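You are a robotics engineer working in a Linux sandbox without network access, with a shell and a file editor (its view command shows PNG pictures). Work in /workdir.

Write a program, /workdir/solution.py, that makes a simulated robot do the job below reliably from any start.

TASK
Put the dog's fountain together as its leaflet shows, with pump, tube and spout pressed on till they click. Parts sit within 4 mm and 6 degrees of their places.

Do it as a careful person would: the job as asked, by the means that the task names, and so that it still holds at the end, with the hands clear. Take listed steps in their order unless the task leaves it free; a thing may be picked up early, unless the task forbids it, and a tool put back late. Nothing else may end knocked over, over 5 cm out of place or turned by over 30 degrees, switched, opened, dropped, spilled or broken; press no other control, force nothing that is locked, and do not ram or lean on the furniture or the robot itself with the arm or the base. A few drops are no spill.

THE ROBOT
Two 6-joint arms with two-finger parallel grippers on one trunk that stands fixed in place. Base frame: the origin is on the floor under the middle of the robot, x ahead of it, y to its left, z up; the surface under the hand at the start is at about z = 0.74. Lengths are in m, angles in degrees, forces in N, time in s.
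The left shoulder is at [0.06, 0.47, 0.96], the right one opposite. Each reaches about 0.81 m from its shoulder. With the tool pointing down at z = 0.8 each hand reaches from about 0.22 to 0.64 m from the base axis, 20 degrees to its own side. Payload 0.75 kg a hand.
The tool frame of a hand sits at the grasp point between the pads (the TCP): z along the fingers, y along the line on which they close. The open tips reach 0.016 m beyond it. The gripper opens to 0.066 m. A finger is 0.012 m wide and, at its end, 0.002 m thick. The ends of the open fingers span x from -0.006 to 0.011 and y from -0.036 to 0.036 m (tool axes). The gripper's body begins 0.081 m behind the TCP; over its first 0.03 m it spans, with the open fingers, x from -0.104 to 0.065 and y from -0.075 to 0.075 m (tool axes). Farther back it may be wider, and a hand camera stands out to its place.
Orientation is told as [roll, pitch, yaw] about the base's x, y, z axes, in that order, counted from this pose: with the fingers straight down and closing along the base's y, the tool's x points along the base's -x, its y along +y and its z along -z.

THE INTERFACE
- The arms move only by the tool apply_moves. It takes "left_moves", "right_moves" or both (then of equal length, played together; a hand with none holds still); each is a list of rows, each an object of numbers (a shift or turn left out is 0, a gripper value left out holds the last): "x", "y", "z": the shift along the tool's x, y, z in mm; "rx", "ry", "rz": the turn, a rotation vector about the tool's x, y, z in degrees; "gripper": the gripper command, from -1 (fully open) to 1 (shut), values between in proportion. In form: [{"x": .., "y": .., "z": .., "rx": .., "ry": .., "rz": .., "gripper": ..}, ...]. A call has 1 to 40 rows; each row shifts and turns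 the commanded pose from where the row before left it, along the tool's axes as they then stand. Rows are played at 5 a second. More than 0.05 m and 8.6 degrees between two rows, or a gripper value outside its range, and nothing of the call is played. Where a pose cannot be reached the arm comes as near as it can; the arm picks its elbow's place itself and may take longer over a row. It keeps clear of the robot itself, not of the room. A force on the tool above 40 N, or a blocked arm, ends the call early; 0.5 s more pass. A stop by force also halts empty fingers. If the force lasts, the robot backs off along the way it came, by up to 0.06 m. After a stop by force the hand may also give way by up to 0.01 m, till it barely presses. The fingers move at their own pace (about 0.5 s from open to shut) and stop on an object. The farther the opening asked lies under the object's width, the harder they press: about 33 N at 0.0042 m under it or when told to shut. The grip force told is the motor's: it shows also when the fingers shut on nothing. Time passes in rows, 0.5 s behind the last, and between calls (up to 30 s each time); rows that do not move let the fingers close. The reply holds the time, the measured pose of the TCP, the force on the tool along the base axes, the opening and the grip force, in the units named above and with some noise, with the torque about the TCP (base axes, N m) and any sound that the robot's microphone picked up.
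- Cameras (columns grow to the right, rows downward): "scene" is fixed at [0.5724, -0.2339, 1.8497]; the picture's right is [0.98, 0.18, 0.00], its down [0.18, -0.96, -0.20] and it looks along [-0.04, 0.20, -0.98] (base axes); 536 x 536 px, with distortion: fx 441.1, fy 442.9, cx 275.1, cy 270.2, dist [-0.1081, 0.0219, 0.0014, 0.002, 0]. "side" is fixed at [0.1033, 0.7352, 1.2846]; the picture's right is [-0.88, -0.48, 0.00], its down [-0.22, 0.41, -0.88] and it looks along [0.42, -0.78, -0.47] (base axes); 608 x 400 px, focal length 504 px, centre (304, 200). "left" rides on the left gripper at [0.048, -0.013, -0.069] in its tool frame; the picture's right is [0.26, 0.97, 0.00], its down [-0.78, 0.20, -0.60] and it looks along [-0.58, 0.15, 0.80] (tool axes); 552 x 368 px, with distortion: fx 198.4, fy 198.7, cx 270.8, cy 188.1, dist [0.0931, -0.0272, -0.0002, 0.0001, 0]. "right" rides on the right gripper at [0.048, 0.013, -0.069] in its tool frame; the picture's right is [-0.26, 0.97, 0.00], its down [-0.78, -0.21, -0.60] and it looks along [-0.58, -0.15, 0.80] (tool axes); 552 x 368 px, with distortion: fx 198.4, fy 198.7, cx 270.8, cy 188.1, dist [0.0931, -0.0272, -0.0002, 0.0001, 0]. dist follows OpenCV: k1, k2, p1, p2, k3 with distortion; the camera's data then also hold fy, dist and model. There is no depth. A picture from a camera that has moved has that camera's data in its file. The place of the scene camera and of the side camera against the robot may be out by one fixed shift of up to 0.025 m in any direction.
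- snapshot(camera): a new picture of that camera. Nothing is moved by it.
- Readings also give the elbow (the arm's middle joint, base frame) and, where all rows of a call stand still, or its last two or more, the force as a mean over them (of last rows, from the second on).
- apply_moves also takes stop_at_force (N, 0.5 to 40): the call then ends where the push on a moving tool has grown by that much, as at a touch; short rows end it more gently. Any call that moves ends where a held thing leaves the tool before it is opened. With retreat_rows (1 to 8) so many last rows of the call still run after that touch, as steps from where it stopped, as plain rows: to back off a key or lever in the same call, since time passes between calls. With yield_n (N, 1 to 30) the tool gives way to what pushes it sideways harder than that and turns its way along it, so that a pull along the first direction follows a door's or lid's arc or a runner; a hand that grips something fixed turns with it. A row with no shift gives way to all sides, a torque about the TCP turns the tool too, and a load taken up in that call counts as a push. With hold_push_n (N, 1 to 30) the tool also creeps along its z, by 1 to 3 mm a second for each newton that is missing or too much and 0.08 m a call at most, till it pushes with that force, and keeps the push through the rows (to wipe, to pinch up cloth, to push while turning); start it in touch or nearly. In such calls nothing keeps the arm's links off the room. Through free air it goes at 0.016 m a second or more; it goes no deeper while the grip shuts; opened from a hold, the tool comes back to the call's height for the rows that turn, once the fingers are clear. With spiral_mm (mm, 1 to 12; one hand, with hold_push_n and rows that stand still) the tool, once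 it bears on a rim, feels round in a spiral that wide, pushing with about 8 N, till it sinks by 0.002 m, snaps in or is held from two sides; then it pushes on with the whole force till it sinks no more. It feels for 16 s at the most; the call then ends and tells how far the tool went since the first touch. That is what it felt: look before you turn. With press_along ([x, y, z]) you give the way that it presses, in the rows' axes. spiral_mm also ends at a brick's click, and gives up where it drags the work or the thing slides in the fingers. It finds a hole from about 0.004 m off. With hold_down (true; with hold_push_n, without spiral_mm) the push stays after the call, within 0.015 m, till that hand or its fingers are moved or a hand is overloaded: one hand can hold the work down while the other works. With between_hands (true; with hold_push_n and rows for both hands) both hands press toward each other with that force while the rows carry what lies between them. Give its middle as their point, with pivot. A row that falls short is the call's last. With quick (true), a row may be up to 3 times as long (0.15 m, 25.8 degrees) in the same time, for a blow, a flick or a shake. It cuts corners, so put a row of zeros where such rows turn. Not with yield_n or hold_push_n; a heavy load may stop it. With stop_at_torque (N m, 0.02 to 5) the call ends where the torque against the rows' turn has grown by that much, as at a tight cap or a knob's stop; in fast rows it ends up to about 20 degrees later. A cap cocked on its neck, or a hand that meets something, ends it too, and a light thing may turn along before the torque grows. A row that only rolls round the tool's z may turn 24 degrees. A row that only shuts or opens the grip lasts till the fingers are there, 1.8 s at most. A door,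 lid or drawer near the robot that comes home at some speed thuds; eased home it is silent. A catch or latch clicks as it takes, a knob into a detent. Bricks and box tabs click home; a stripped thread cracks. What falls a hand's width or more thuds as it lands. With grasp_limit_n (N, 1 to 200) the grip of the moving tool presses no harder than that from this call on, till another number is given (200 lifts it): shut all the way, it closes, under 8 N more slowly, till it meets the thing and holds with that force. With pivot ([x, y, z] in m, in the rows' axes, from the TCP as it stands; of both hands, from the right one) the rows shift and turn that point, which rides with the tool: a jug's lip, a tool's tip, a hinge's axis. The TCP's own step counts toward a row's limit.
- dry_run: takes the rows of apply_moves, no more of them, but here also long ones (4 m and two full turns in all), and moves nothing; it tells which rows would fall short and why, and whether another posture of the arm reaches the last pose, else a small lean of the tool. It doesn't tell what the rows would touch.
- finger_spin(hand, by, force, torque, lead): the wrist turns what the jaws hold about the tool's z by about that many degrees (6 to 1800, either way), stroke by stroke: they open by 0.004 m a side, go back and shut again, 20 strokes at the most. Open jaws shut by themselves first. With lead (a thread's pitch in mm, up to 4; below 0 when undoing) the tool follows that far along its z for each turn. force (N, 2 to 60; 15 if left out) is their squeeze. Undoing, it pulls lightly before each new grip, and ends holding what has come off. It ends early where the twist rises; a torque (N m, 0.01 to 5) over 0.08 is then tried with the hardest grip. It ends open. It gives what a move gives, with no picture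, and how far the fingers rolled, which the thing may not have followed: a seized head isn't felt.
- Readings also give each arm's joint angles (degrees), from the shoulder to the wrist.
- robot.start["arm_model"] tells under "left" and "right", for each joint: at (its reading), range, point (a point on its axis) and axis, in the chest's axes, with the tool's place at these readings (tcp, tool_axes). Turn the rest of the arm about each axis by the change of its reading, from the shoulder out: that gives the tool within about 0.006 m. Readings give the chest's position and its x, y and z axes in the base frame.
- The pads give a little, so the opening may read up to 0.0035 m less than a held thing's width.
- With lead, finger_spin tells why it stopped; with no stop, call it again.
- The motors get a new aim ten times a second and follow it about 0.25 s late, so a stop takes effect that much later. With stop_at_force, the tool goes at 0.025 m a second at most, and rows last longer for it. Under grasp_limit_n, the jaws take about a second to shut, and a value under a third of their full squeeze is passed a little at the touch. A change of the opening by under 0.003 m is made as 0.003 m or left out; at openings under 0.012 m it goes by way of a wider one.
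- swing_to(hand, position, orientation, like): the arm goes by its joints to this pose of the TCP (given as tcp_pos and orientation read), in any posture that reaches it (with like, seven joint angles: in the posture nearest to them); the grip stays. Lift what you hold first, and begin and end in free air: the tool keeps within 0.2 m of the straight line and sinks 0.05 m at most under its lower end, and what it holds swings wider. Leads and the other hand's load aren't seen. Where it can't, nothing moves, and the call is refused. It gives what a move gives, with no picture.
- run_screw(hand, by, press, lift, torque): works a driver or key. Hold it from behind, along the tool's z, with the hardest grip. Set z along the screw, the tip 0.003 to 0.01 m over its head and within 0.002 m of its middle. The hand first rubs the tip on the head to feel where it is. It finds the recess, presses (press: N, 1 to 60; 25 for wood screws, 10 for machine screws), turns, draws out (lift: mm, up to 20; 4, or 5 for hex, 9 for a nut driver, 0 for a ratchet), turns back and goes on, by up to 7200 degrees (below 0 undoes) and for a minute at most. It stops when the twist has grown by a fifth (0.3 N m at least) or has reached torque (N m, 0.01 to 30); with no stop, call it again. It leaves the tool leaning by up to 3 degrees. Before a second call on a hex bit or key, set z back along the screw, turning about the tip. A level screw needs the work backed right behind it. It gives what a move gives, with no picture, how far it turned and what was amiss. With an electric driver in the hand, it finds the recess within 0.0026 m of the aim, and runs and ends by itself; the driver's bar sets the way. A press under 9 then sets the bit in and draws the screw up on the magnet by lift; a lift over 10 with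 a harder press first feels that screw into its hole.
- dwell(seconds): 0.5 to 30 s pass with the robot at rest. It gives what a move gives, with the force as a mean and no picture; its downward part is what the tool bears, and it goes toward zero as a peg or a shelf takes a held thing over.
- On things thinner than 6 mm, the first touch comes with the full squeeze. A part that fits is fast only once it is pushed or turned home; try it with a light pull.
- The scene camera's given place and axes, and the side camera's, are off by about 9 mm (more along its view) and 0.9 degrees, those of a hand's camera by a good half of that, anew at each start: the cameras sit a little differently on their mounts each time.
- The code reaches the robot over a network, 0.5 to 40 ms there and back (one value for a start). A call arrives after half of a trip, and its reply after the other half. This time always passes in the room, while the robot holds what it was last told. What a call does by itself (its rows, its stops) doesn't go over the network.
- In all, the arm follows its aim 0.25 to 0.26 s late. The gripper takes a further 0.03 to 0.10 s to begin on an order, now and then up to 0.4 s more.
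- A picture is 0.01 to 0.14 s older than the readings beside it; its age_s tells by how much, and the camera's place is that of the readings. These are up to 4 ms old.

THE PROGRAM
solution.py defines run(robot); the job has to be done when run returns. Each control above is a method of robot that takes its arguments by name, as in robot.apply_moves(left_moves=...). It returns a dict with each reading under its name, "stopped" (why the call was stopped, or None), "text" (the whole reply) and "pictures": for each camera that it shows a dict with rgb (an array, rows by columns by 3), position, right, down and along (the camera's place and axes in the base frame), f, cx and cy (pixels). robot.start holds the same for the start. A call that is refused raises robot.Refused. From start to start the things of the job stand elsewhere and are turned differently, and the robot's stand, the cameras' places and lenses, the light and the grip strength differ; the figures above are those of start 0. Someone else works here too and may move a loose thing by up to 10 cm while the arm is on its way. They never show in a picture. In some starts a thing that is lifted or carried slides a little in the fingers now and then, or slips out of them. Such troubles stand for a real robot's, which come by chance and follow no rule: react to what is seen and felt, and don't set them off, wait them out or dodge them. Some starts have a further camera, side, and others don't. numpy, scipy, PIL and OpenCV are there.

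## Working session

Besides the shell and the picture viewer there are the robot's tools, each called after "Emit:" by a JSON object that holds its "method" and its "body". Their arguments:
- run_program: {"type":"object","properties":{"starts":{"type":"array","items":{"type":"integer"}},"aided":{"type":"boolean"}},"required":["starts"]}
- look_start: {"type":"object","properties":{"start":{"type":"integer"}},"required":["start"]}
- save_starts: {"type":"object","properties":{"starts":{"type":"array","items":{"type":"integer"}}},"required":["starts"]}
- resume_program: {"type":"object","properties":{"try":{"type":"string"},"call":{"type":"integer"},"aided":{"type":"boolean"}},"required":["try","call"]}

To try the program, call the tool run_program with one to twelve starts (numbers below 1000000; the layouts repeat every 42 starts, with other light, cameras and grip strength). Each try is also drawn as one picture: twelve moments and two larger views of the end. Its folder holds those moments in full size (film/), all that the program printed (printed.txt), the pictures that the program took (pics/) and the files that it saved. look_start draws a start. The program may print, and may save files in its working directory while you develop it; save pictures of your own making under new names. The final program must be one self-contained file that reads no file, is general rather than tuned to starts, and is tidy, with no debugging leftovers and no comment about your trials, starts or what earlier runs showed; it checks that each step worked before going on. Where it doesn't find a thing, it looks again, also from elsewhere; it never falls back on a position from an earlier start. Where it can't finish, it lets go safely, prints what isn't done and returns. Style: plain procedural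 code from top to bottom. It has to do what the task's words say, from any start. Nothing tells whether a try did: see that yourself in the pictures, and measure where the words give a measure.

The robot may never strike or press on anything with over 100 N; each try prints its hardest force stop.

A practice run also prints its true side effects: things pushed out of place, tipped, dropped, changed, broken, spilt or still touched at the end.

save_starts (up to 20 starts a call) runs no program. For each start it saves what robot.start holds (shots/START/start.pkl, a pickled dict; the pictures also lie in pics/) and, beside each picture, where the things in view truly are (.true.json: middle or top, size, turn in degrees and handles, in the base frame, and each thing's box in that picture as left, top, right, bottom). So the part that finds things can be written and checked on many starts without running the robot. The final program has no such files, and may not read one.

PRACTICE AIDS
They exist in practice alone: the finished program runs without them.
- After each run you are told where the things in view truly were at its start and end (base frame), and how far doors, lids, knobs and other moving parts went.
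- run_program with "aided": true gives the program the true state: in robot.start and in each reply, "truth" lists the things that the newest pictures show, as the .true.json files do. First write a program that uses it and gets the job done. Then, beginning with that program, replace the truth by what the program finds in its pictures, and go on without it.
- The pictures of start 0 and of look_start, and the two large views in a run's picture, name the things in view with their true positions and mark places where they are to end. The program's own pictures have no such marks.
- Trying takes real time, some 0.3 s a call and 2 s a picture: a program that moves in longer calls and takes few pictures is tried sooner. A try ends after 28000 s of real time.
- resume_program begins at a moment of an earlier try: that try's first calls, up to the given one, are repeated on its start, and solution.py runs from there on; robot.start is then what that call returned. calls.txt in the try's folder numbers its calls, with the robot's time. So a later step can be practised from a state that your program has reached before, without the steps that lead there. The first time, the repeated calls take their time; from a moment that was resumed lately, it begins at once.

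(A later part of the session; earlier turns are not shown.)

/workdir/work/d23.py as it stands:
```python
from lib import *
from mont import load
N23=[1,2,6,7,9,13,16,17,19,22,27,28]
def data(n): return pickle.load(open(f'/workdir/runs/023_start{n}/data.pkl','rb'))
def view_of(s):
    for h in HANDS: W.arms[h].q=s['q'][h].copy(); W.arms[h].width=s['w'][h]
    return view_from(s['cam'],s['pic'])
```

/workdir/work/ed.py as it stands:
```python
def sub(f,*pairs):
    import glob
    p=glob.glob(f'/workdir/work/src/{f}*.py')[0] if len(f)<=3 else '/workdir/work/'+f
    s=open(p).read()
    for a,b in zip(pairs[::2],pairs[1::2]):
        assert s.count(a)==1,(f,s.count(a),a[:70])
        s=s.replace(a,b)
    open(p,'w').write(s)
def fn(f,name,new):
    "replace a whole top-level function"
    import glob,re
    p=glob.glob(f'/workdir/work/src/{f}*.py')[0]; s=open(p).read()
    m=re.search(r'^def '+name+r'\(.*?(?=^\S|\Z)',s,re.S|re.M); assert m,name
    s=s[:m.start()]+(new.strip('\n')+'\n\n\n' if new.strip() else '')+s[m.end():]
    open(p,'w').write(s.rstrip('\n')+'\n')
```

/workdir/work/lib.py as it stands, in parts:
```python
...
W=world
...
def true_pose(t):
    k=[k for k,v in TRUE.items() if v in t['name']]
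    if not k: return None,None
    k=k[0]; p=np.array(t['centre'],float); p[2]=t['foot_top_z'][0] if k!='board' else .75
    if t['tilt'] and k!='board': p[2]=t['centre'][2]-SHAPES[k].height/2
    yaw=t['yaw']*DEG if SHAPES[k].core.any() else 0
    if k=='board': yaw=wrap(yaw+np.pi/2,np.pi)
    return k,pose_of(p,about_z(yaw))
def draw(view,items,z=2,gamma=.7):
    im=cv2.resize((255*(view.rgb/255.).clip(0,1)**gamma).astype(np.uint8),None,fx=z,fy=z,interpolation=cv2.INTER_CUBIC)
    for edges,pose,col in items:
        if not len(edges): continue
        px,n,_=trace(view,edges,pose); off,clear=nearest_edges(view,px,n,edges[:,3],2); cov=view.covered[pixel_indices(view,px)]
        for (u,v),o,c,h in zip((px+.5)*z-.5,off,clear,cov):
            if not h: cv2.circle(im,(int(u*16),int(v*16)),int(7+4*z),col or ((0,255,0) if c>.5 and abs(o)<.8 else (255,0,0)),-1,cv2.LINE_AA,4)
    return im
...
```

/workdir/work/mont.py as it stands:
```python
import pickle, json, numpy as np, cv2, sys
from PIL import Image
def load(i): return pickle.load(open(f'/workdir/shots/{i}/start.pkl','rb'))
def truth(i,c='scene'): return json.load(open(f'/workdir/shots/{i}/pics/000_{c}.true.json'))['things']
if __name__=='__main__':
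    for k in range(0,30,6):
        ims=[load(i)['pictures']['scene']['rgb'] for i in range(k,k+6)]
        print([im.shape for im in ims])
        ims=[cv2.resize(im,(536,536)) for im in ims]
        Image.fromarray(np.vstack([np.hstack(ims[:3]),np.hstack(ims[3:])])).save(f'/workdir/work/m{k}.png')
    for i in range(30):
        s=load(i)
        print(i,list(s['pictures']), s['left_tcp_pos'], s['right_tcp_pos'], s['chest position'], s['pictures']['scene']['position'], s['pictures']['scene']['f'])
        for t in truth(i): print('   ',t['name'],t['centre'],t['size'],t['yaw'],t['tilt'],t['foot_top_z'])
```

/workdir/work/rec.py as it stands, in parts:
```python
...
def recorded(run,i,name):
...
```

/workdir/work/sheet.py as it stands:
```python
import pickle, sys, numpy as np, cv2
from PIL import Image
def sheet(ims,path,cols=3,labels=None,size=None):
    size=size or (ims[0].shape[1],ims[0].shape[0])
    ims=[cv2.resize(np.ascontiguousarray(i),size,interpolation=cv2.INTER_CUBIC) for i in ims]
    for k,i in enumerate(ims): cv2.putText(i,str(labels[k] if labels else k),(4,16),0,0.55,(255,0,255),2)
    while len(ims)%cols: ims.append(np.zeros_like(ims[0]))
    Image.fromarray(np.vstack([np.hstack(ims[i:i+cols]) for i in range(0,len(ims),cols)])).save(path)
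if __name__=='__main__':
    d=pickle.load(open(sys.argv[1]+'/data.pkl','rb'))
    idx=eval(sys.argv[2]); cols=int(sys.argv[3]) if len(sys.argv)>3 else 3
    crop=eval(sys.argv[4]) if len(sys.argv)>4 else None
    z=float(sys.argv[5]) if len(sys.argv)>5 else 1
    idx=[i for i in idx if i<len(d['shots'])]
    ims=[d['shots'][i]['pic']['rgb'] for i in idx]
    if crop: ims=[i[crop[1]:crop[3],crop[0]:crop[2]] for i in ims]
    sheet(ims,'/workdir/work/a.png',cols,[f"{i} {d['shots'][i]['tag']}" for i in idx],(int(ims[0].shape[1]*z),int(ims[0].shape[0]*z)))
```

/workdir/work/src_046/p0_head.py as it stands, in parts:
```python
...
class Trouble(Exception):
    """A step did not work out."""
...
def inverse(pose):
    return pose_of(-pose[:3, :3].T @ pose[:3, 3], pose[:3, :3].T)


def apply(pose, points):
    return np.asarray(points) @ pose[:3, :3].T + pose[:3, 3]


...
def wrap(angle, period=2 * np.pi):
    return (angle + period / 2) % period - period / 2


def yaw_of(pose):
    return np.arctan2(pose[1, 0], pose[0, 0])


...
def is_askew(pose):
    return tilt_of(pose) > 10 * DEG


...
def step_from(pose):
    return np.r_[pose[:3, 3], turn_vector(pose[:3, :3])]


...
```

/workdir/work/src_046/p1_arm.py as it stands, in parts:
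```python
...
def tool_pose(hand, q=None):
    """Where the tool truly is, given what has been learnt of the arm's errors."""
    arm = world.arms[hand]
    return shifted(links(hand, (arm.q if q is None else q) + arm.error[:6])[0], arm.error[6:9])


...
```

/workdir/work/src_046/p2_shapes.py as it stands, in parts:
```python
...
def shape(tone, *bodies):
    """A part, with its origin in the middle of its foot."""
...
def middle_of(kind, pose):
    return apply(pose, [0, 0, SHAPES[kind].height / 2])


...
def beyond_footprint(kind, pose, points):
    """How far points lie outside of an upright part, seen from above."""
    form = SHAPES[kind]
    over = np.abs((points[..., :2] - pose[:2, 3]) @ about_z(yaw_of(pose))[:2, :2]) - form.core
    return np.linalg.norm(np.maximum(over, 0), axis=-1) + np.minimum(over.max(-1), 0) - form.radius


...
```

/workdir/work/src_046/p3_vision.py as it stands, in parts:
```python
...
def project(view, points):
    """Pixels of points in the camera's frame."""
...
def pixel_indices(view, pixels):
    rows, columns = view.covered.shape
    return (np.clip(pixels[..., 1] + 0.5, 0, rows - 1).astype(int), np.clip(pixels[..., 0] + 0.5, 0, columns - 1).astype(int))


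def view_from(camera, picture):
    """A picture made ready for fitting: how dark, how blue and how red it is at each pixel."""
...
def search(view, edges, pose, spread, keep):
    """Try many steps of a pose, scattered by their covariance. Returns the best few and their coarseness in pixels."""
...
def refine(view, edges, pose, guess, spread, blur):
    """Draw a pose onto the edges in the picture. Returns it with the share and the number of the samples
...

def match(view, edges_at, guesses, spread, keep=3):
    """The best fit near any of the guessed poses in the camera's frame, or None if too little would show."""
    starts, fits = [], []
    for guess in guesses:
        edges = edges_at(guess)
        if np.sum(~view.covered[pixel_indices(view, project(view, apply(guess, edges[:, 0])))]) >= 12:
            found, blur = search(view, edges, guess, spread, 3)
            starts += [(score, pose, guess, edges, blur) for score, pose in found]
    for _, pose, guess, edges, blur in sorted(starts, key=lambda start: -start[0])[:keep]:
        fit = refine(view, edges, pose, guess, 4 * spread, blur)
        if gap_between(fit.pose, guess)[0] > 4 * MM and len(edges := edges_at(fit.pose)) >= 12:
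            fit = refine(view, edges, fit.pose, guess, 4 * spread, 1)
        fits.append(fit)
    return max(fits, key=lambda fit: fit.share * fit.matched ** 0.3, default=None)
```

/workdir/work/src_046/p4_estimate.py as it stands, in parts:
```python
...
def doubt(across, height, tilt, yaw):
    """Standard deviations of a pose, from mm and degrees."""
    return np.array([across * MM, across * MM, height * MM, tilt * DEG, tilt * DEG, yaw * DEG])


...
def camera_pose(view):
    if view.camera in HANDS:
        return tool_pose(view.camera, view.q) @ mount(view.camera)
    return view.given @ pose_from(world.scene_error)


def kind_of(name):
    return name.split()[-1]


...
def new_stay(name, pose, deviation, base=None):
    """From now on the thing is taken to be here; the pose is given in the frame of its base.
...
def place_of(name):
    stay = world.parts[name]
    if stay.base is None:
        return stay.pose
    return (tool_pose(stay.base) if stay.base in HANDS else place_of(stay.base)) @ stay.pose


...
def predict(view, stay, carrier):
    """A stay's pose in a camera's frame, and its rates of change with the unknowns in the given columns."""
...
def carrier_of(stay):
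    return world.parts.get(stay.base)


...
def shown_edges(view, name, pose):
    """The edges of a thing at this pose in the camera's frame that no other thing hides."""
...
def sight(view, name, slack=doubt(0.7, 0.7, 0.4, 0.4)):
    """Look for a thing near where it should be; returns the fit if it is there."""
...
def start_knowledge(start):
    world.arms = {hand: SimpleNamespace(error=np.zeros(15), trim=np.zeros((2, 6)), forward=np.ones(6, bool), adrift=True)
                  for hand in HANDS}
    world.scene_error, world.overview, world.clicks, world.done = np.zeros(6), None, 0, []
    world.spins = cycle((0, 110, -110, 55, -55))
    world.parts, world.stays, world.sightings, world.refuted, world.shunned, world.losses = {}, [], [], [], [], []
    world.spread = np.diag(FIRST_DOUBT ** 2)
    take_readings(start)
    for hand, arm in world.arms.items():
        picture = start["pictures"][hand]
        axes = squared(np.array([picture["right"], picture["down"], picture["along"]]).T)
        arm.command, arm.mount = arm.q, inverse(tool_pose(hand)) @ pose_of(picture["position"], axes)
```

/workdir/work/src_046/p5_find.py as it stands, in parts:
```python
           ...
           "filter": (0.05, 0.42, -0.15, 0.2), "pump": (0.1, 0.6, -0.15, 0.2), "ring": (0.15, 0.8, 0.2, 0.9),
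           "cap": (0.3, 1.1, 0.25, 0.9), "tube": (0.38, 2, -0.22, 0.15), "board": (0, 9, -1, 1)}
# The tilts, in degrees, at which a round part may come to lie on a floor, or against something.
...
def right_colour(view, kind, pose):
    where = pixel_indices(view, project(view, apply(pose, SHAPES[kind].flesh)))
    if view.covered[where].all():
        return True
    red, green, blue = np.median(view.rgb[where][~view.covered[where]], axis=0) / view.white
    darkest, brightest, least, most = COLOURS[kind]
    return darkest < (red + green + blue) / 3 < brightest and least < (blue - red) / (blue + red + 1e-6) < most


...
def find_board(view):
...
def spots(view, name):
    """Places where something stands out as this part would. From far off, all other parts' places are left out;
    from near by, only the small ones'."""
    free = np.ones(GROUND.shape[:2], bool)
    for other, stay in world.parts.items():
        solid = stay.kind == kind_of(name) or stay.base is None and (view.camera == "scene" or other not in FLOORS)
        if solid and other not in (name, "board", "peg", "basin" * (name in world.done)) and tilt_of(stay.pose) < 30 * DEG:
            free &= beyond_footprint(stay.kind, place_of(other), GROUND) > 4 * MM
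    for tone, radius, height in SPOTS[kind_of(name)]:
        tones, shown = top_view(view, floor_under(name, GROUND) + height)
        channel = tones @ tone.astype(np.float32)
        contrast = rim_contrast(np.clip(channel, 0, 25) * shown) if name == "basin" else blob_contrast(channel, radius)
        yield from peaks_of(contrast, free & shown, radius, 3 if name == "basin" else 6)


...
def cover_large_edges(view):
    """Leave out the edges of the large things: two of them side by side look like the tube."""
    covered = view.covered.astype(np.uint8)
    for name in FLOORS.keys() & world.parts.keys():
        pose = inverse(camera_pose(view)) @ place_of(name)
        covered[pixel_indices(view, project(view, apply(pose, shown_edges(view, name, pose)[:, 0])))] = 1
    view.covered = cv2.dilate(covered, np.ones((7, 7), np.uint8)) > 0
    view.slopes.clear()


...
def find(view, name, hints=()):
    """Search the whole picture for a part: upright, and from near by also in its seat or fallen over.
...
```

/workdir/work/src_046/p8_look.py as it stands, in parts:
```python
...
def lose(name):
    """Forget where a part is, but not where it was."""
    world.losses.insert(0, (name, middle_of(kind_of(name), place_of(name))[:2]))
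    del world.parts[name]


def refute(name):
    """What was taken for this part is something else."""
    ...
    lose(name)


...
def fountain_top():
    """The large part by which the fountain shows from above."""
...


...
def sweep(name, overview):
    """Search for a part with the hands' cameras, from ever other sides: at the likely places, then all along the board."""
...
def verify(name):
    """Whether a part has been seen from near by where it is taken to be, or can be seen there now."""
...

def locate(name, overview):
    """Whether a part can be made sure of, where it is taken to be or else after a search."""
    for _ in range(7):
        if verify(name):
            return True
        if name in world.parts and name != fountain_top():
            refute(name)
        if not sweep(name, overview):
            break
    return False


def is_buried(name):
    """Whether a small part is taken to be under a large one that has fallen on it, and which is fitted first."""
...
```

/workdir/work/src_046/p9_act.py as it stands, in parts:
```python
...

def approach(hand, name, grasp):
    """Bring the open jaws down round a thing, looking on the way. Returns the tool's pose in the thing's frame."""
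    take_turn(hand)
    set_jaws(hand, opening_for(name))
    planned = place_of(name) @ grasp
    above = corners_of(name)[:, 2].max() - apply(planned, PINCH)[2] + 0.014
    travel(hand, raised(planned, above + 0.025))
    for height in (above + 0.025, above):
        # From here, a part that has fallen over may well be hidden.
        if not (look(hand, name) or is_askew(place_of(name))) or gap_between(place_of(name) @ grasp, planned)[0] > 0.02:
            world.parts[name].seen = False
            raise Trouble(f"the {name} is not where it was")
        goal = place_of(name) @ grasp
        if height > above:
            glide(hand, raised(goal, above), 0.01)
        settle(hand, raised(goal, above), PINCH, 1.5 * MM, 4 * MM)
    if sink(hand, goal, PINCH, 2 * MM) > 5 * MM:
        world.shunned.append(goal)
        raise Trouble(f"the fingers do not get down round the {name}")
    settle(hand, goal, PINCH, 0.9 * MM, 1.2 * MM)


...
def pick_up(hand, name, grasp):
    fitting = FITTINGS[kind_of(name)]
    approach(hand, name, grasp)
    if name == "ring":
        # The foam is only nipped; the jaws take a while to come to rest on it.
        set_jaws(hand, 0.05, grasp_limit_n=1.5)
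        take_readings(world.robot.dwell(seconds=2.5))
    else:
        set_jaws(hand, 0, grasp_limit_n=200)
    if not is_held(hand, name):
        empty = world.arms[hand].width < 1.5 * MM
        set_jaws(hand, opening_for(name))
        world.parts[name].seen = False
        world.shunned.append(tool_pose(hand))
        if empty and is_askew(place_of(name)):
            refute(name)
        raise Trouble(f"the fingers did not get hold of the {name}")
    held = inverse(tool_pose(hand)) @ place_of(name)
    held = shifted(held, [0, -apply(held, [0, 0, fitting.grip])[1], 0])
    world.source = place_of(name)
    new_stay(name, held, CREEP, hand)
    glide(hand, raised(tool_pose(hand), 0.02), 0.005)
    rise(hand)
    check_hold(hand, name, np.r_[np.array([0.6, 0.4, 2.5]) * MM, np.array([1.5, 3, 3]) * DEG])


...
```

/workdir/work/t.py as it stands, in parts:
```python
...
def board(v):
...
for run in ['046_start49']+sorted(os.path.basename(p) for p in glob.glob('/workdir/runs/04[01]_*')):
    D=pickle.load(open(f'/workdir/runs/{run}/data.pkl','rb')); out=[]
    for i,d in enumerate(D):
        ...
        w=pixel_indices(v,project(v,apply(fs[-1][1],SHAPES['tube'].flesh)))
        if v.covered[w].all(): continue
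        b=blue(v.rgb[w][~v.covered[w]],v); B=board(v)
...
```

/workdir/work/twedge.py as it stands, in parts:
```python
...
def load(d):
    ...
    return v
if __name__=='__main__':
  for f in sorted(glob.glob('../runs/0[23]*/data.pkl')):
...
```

```bash
cd /workdir/work; export OMP_NUM_THREADS=1 OPENBLAS_NUM_THREADS=1; sed -i "s/        if v.covered\[w\].all(): continue/        if v.covered[w].all() or 'board' not in W.parts: continue/" t.py; python3 t.py; cat tfind.py
```

```text
046_start49 x-13/11 x-12/10 x-14/-14 x-15/-3 x-15/-8 x-13/10 x-14/-13 x-16/-1 x-13/12 x-14/-13 x-20/-0 x-14/0 x-15/-0 x-15/-4 x-14/10 x-14/-13 x-14/-13 x-16/-0 x-16/-0 x-15/-0 x-15/0 x-11/-9
040_start0 R1/-10 R4/-0 R-6/18 R-13/12 R1/-4 R5/13 R5/13
040_start17 
040_start2 x-0/-7
040_start25 
040_start27 
040_start28 R1/-8
040_start29 
040_start8 x0/-4 x26/-13 x-0/-7 x20/7 x21/8 x20/-13 x-0/-6 x24/10 x32/11 x27/-13 x0/-4 x-4/7 x-2/23 x24/-13 x1/-3 x1/20 x1/27 x25/-13 x2/-3 x12/9 x28/7 x25/-13
041_start1 R2/-9 R1/16 R4/19
041_start2 R-1/-10 R13/8 R14/4 R1/-6 R1/-16 R-4/-16
041_start28 R3/-2 R3/-2 R3/-3 R3/-1 R3/-2 R4/-3 R4/-2 R3/-3 R3/-2
041_start3 
041_start5 R7/8 R-8/2 R-9/2 R8/-6 R13/-2 R14/-2
041_start8 
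from d23 import *
from mont import truth
import collections
shares=collections.defaultdict(list)
for n in eval(sys.argv[1]):
    s=load(n); start_knowledge(s); t0=time.time()
    if len(sys.argv)>2: v=view_from('scene',s['pictures']['scene'])
    else: v=view_of(data(n)[0])
    T=[true_pose(t) for t in truth(n)]
    f=find_board(v); res={'board':f}
    for name in PARTS: res[name]=find(v,name) if f else None
    off=np.median([place_of(nm)[:2,3]-[P for k,P in T if k==nm][0][:2,3] for nm in res if res[nm] and nm in [k for k,_ in T]],axis=0)
    txt=''
    for nm,f in res.items():
        C=[P for k,P in T if k==kind_of(nm)]
        if not f: txt+=f' {nm[:4]}:'+('MISS' if C else '-'); continue
        e=min([np.linalg.norm(place_of(nm)[:2,3]-off-P[:2,3]) for P in C] or [9])*1000
        y=abs(wrap(yaw_of(place_of(nm))-yaw_of(C[0]),np.pi))/DEG if C and not SHAPES[kind_of(nm)].round else 0
        if e>12 or y>3: txt+=f' {nm[:4]}:BAD({f.share:.2f},{e:.0f},{y:.0f},t{tilt_of(place_of(nm))/DEG:.0f})'
        else: shares[kind_of(nm)].append(float(round(f.share,2)))
    print(n,f'{time.time()-t0:.0f}s',txt)
for k,v in shares.items(): print(k,len(v),sorted(v)[:7],np.median(v))
```

```bash
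cd /workdir/work; export OMP_NUM_THREADS=1 OPENBLAS_NUM_THREADS=1; cat > e.py <<'E'
from ed import *
sub('p5','''    free = np.ones(GROUND.shape[:2], bool)
''','''    free = beyond_footprint("board", place_of("board"), GROUND) < (1 if view.camera in HANDS or world.overview else 0.03)
''','''from near by, only the small ones'."""''','''from near by, only the small ones'. At first, all parts are expected on the board."""''',
'''"tube": (0.38, 2, -0.22, 0.15), "board": (0, 9, -1, 1)}''','''"tube": (0.38, 2, -0.22, 0.15), "lying tube": (0.38, 2, -0.1, 0.15),
           "board": (0, 9, -1, 1)}''',
'''COLOURS[kind]
''','''COLOURS["lying tube" if kind == "tube" and is_askew(camera_pose(view) @ pose) else kind]
''',
'''        covered[pixel_indices(view, project(view, apply(pose, shown_edges(view, name, pose)[:, 0])))] = 1
''','''        edges, gap = shown_edges(view, name, pose), 0.018 if name == "board" else 0.003
        lines = np.linspace(edges[:, 0] - gap * edges[:, 1], edges[:, 0] + gap * edges[:, 1], 15)
        covered[pixel_indices(view, project(view, apply(pose, lines)))] = 1
''')
fn('p8','locate','''
def locate(name, overview):
    """Whether a part can be made sure of: where it is taken to be, at the next likeliest places, or after a search."""
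    for count in range(9):
        if verify(name):
            return True
        refuted = name in world.parts and name != fountain_top()
        if refuted:
            refute(name)
        if not (refuted and count < 2 and find(overview, name) or sweep(name, overview)):
            break
    return False
''')
E
python3 e.py; cat > t2.py <<'E'
from rec import *
def setup(run,i):
    D=pickle.load(open(f'/workdir/runs/{run}/data.pkl','rb')); d=D[i]
    v,T=recorded(run,i,'tray')
    prev=[e for e in D[:i] if 'places' in e][-1]
    for h in HANDS: W.arms[h].q=d['q'][h]
    v=view_from(d['cam'],d['pic'])
    B=camera_pose(v)@inverse(d['eye'])@prev['places']['basin']
    new_stay('basin',B,doubt(2,.3,.2,1)); new_stay('tray',FITTINGS['tray'].seats[0],doubt(2,3,3,2),'basin')
    return v
if __name__=='__main__':
  ims=[]
  for run,i in (('046_start48',40),('046_start44',48)):
    v=setup(run,i); s=W.parts['tray']; guess,rates,cols=predict(v,s,carrier_of(s)); spread=rates@W.spread[np.ix_(cols,cols)]@rates.T+np.diag(doubt(.7,.7,.4,.4)**2)
    f=sight(v,'tray'); print(run,f and (f.share,step_from(inverse(guess)@f.pose)/np.repeat([MM,DEG],3)))
    e=shown_edges(v,'tray',guess); found,blur=search(v,e,guess,spread,8); print('blur',blur)
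    for sc,p in found+[(0,guess)]:
        g=refine(v,e,p,guess,4*spread,blur); print(f'  {sc:.2f}',step_from(inverse(guess)@p)/np.repeat([MM,DEG],3),f'{g.share:.2f}',step_from(inverse(guess)@g.pose)/np.repeat([MM,DEG],3))
    ims.append(draw(v,[(e,g.pose,None)],z=1.7))
  cv2.imwrite('a.png',np.hstack(ims)[...,::-1])
E
python3 t2.py
```

```text
046_start48 (np.float64(0.5214166027151771), array([-6. ,  2.1,  8.8,  7. ,  0.9, -0.9]))
blur 4
  0.20 [-2.  -1.7  6.2 -2.2 -4.9  0.4] 0.37 [ 1.9 -1.3  2.1 -1.  -5.6 -3.9]
  0.20 [-4.7  0.6  8.8  6.4  0.4  0.5] 0.53 [-6.   2.1  8.8  7.1  0.9 -0.9]
  0.19 [ 2.1 -3.5  1.5 -0.6 -5.6  0.4] 0.40 [ 2.5 -0.3  1.4 -1.6 -6.1 -5.4]
  0.19 [-3.9 -1.4  9.3  4.8 -3.1 -2.2] 0.43 [-8.   0.4 13.3  3.6 -0.4 -0.3]
  0.19 [-0.2  0.   4.9  8.  -0.2  0.1] 0.51 [-5.9  2.1  8.8  7.1  0.9 -0.9]
  0.19 [-2.1  3.   2.4  4.5 -2.3 -2.6] 0.74 [ 0.6  0.3 -0.2 -0.4 -0.3 -0.2]
  0.18 [-2.5  0.1  4.9  4.6 -0.5  1.4] 0.74 [ 0.6  0.3 -0.2 -0.4 -0.3 -0.2]
  0.18 [ 0.6  2.   5.8  3.1 -5.6 -1.4] 0.38 [ 1.7  1.1  2.4  1.3 -5.8  2.8]
  0.00 [0. 0. 0. 0. 0. 0.] 0.73 [ 0.6  0.3 -0.2 -0.4 -0.3 -0.2]
046_start44 (np.float64(0.49464147539607617), array([ 2.9,  1.7,  6.8,  8.1, -0.5,  0.1]))
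blur 4
  0.17 [0.9 1.9 4.6 4.3 2.8 1.7] 0.47 [ 2.9  1.7  6.9  8.  -0.6  0.1]
  0.17 [-1.4 -0.7  7.3  5.8  4.5  2.1] 0.40 [ 4.7 -1.7 11.9  3.4  0.9 -0.3]
  0.17 [-2.5  2.5  2.6  3.3  7.4  2. ] 0.36 [-2.5  1.3  2.5  2.6  6.  -2.2]
  0.17 [ 3.1 -0.7  7.5  3.6  3.8  0.5] 0.38 [ 2.5 -0.1  9.4  4.4  1.3  0.1]
  0.16 [-0.8  2.   2.   1.1  5.1 -0.3] 0.37 [-2.4  1.3  2.6  2.6  6.1 -2.2]
  0.16 [-1.8  0.9  1.7  1.1  5.1 -3.6] 0.37 [-2.4  1.3  2.5  2.6  6.1 -2.2]
  0.16 [-1.   0.5  4.3  4.5  3.1  5.5] 0.28 [-0.1  1.4  4.9  5.4  1.9  6.1]
  0.15 [-2.7 -0.9  2.8 -1.9  6.6  0.8] 0.39 [-1.1 -1.3  4.4 -0.6  6.   0.8]
  0.00 [0. 0. 0. 0. 0. 0.] 0.76 [-2.   0.4 -1.3  0.   0.4 -0.2]
```

View /workdir/work/a.png

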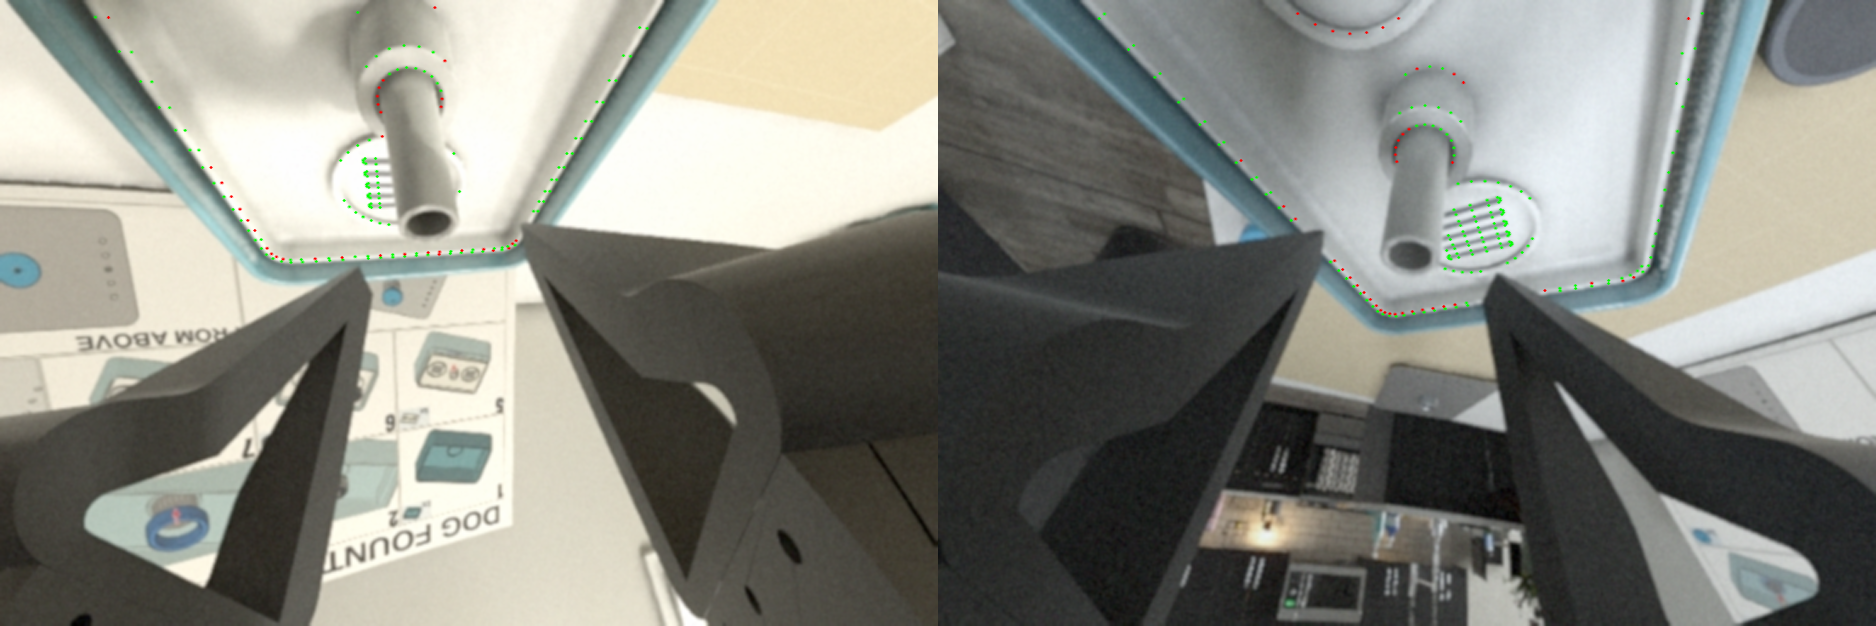

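```bash
cd /workdir/work; export OMP_NUM_THREADS=1 OPENBLAS_NUM_THREADS=1; cat > e.py <<'E'
from ed import *
sub('p3','''    for _, pose, guess, edges, blur in sorted(starts, key=lambda start: -start[0])[:keep]:
''','''            if len(guesses) == 1:
                starts.append((np.inf, guess, guess, edges, min(blur, 2)))
    for _, pose, guess, edges, blur in sorted(starts, key=lambda start: -start[0])[:3 + (len(guesses) == 1)]:
''','def match(view, edges_at, guesses, spread, keep=3):','def match(view, edges_at, guesses, spread):')
E
python3 e.py; grep -n "match(" src/*.py; python3 t2.py | grep 046; cat d23.py | head -30; ls ../shots | head -50 | tr '\n' ' '
```

```text
src/p3_vision.py:135:def match(view, edges_at, guesses, spread):
src/p4_estimate.py:151:    fit = match(view, lambda pose: shown_edges(view, name, pose), [guess], spread + np.diag(slack ** 2))
src/p4_estimate.py:163:    fit = match(view, lambda pose: finger_edges(view.width), [guess], spread)
src/p5_find.py:88:    fits = [match(view, lambda pose: shown_edges(view, name, pose), inverse(camera) @ np.array(group), spread_of(kind, group[0], deviation))
046_start48 (np.float64(0.7346374199830109), array([ 0.6,  0.3, -0.2, -0.4, -0.3, -0.2]))
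046_start44 (np.float64(0.7595480538197601), array([-2. ,  0.4, -1.3,  0. ,  0.4, -0.2]))
from lib import *
from mont import load
N23=[1,2,6,7,9,13,16,17,19,22,27,28]
def data(n): return pickle.load(open(f'/workdir/runs/023_start{n}/data.pkl','rb'))
def view_of(s):
    for h in HANDS: W.arms[h].q=s['q'][h].copy(); W.arms[h].width=s['w'][h]
    return view_from(s['cam'],s['pic'])
0 1 10 11 12 13 14 15 16 17 18 19 2 20 21 22 23 24 25 26 27 28 29 3 4 5 6 7 8 9 
```

```bash
cd /workdir/work; export OMP_NUM_THREADS=1 OPENBLAS_NUM_THREADS=1; cat > e.py <<'E'
from ed import *
sub('p9','''def approach(hand, name, grasp):''','''def fumble(name, reason, imagined=False):
    """Give up a grasp. If nothing was there, or after a second failure at one place, the part is searched for afresh."""
    place = middle_of(kind_of(name), place_of(name))
    world.parts[name].seen = False
    if imagined:
        refute(name)
    elif name != "basin" and any(other == name and np.linalg.norm(place - earlier) < 0.05 for other, earlier in world.fumbles):
        lose(name)
    world.fumbles.append((name, place))
    raise Trouble(reason)


def approach(hand, name, grasp):''',
'''            world.parts[name].seen = False
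            raise Trouble(f"the {name} is not where it was")
''','''            fumble(name, f"the {name} is not where it was")
''',
'''        raise Trouble(f"the fingers do not get down round the {name}")''','''        fumble(name, f"the fingers do not get down round the {name}")''',
'''        world.parts[name].seen = False
        world.shunned.append(tool_pose(hand))
        if empty and is_askew(place_of(name)):
            refute(name)
        raise Trouble(f"the fingers did not get hold of the {name}")
''','''        world.shunned.append(tool_pose(hand))
        fumble(name, f"the fingers did not get hold of the {name}", empty and is_askew(place_of(name)))
''')
sub('p4','''    world.parts, world.stays, world.sightings, world.refuted, world.shunned, world.losses = {}, [], [], [], [], []
''','''    world.parts, world.stays, world.sightings = {}, [], []
    world.refuted, world.shunned, world.losses, world.fumbles = [], [], [], []
''')
E
python3 e.py; cat > tscene.py <<'E'
# first scene picture of every recorded run (one per start number) -> what is found
from lib import *
from mont import load
runs={}
for p in sorted(glob.glob('/workdir/runs/0[2-9]*_start*/data.pkl')):
    if os.path.exists(os.path.dirname(p)+'/ck_0.pkl'): runs[int(p.split('start')[1].split('/')[0])]=p
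for n in sorted(runs)[int(sys.argv[1])::2]:
    d=pickle.load(open(runs[n],'rb'))[0]
    if d['cam']!='scene' or not d['truth']: continue
    start_knowledge(load(0)); v=view_from('scene',d['pic']); T=[true_pose(t) for t in d['truth']]
    f=find_board(v); res={'board':f}
    for name in PARTS: res[name]=find(v,name) if f else None
    off=np.median([place_of(nm)[:2,3]-[P for k,P in T if k==nm][0][:2,3] for nm in res if res[nm] and nm in [k for k,_ in T]],axis=0)
    txt=''
    for nm,f in res.items():
        C=[P for k,P in T if k==kind_of(nm)]
        if not f: txt+=f' {nm[:4]}:'+('MISS' if C else '-'); continue
        e=min([np.linalg.norm(place_of(nm)[:2,3]-off-P[:2,3]) for P in C] or [9])*1000
        y=abs(wrap(yaw_of(place_of(nm))-yaw_of(C[0]),np.pi))/DEG if C and not SHAPES[kind_of(nm)].round else 0
        if e>12 or y>3: txt+=f' {nm[:4]}:BAD({f.share:.2f},{e:.0f},{y:.0f})'
    print(n,txt,end=' | ',flush=True)
E
python3 tscene.py 0 > o1.txt & python3 tscene.py 1 > o2.txt; wait; cat o1.txt; echo; cat o2.txt
```

```text
0  boar:BAD(0.77,9000,0) | 2  boar:BAD(0.66,9000,0) tray:BAD(0.83,13,2) | 4  boar:BAD(0.79,9000,0) | 6  | 8  boar:BAD(0.71,9000,0) | 10  boar:BAD(0.80,9000,0) | 13  boar:BAD(0.68,9000,0) | 15  boar:BAD(0.74,9000,0) | 17  boar:BAD(0.72,9000,0) | 19  boar:BAD(0.75,9000,0) | 21  boar:BAD(0.69,9000,0) | 23  boar:BAD(0.78,9000,0) | 25  boar:BAD(0.74,9000,0) | 27  boar:BAD(0.85,9000,0) | 29  boar:BAD(0.78,9000,0) | 43  boar:BAD(0.71,9000,0) | 45  boar:BAD(0.83,9000,0) | 48  | 51  boar:BAD(0.74,9000,0) | 54  boar:BAD(0.70,9000,0) | 
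1  boar:BAD(0.72,9000,0) | 3  boar:BAD(0.81,9000,0) | 5  boar:BAD(0.79,9000,0) | 7  boar:BAD(0.79,9000,0) | 9  boar:BAD(0.81,9000,0) | 12  boar:BAD(0.78,9000,0) | 14  boar:BAD(0.77,9000,0) | 16  boar:BAD(0.66,9000,0) | 18  boar:BAD(0.79,9000,0) | 20  boar:BAD(0.72,9000,0) tube:BAD(0.75,233,0) | 22  boar:BAD(0.77,9000,0) cap:BAD(0.65,383,0) | 24  boar:BAD(0.79,9000,0) | 26  boar:BAD(0.81,9000,0) | 28  boar:BAD(0.72,9000,0) | 42  boar:BAD(0.78,9000,0) | 44  boar:BAD(0.66,9000,0) | 46  boar:BAD(0.79,9000,0) | 49  boar:BAD(0.77,9000,0) | 52  boar:BAD(0.79,9000,0) | 
```

```bash
cd /workdir/work; export OMP_NUM_THREADS=1 OPENBLAS_NUM_THREADS=1; cat > t.py <<'E'
from lib import *
from mont import load
ims=[]
for n,name in ((20,'tube'),(22,'cap')):
    p=[p for p in sorted(glob.glob(f'/workdir/runs/0[2-9]*_start{n}/data.pkl')) if os.path.exists(os.path.dirname(p)+'/ck_0.pkl')][-1]
    d=pickle.load(open(p,'rb'))[0]; start_knowledge(load(0)); v=view_from('scene',d['pic']); find_board(v)
    for nm in PARTS: f=find(v,nm)
    print(p,[t['centre'] for t in d['truth'] if true_pose(t)[0]==name]); items=[]
    for k in range(3):
        P=inverse(camera_pose(v))@place_of(name); items.append((shown_edges(v,name,P),P,[(255,0,0),(0,160,0),(255,0,255)][k])); print(place_of(name)[:3,3]*1000,beyond_footprint('board',place_of('board'),place_of(name)[:3,3])*1000)
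        refute(name); f=find(v,name); print(f and f.share)
        if not f: break
    ims.append(draw(v,items,z=1.7,gamma=1)[150:750])
cv2.imwrite('a.png',np.hstack(ims)[...,::-1])
E
python3 t.py
```

```text
/workdir/runs/038_start20/data.pkl [[0.406, -0.073, 0.788]]
[ 347.3 -294.9  739.8] 7.346470825632696
0.7157925626832482
[421.5 -89.  750. ] -58.06663124959336
0.5659946142743985
[356.   11.2 741.8] 11.642079345037804
None
/workdir/runs/045_start22/data.pkl [[0.313, -0.18, 0.758]]
[ 681.6 -304.6  739.2] 22.921752976502425
None
```

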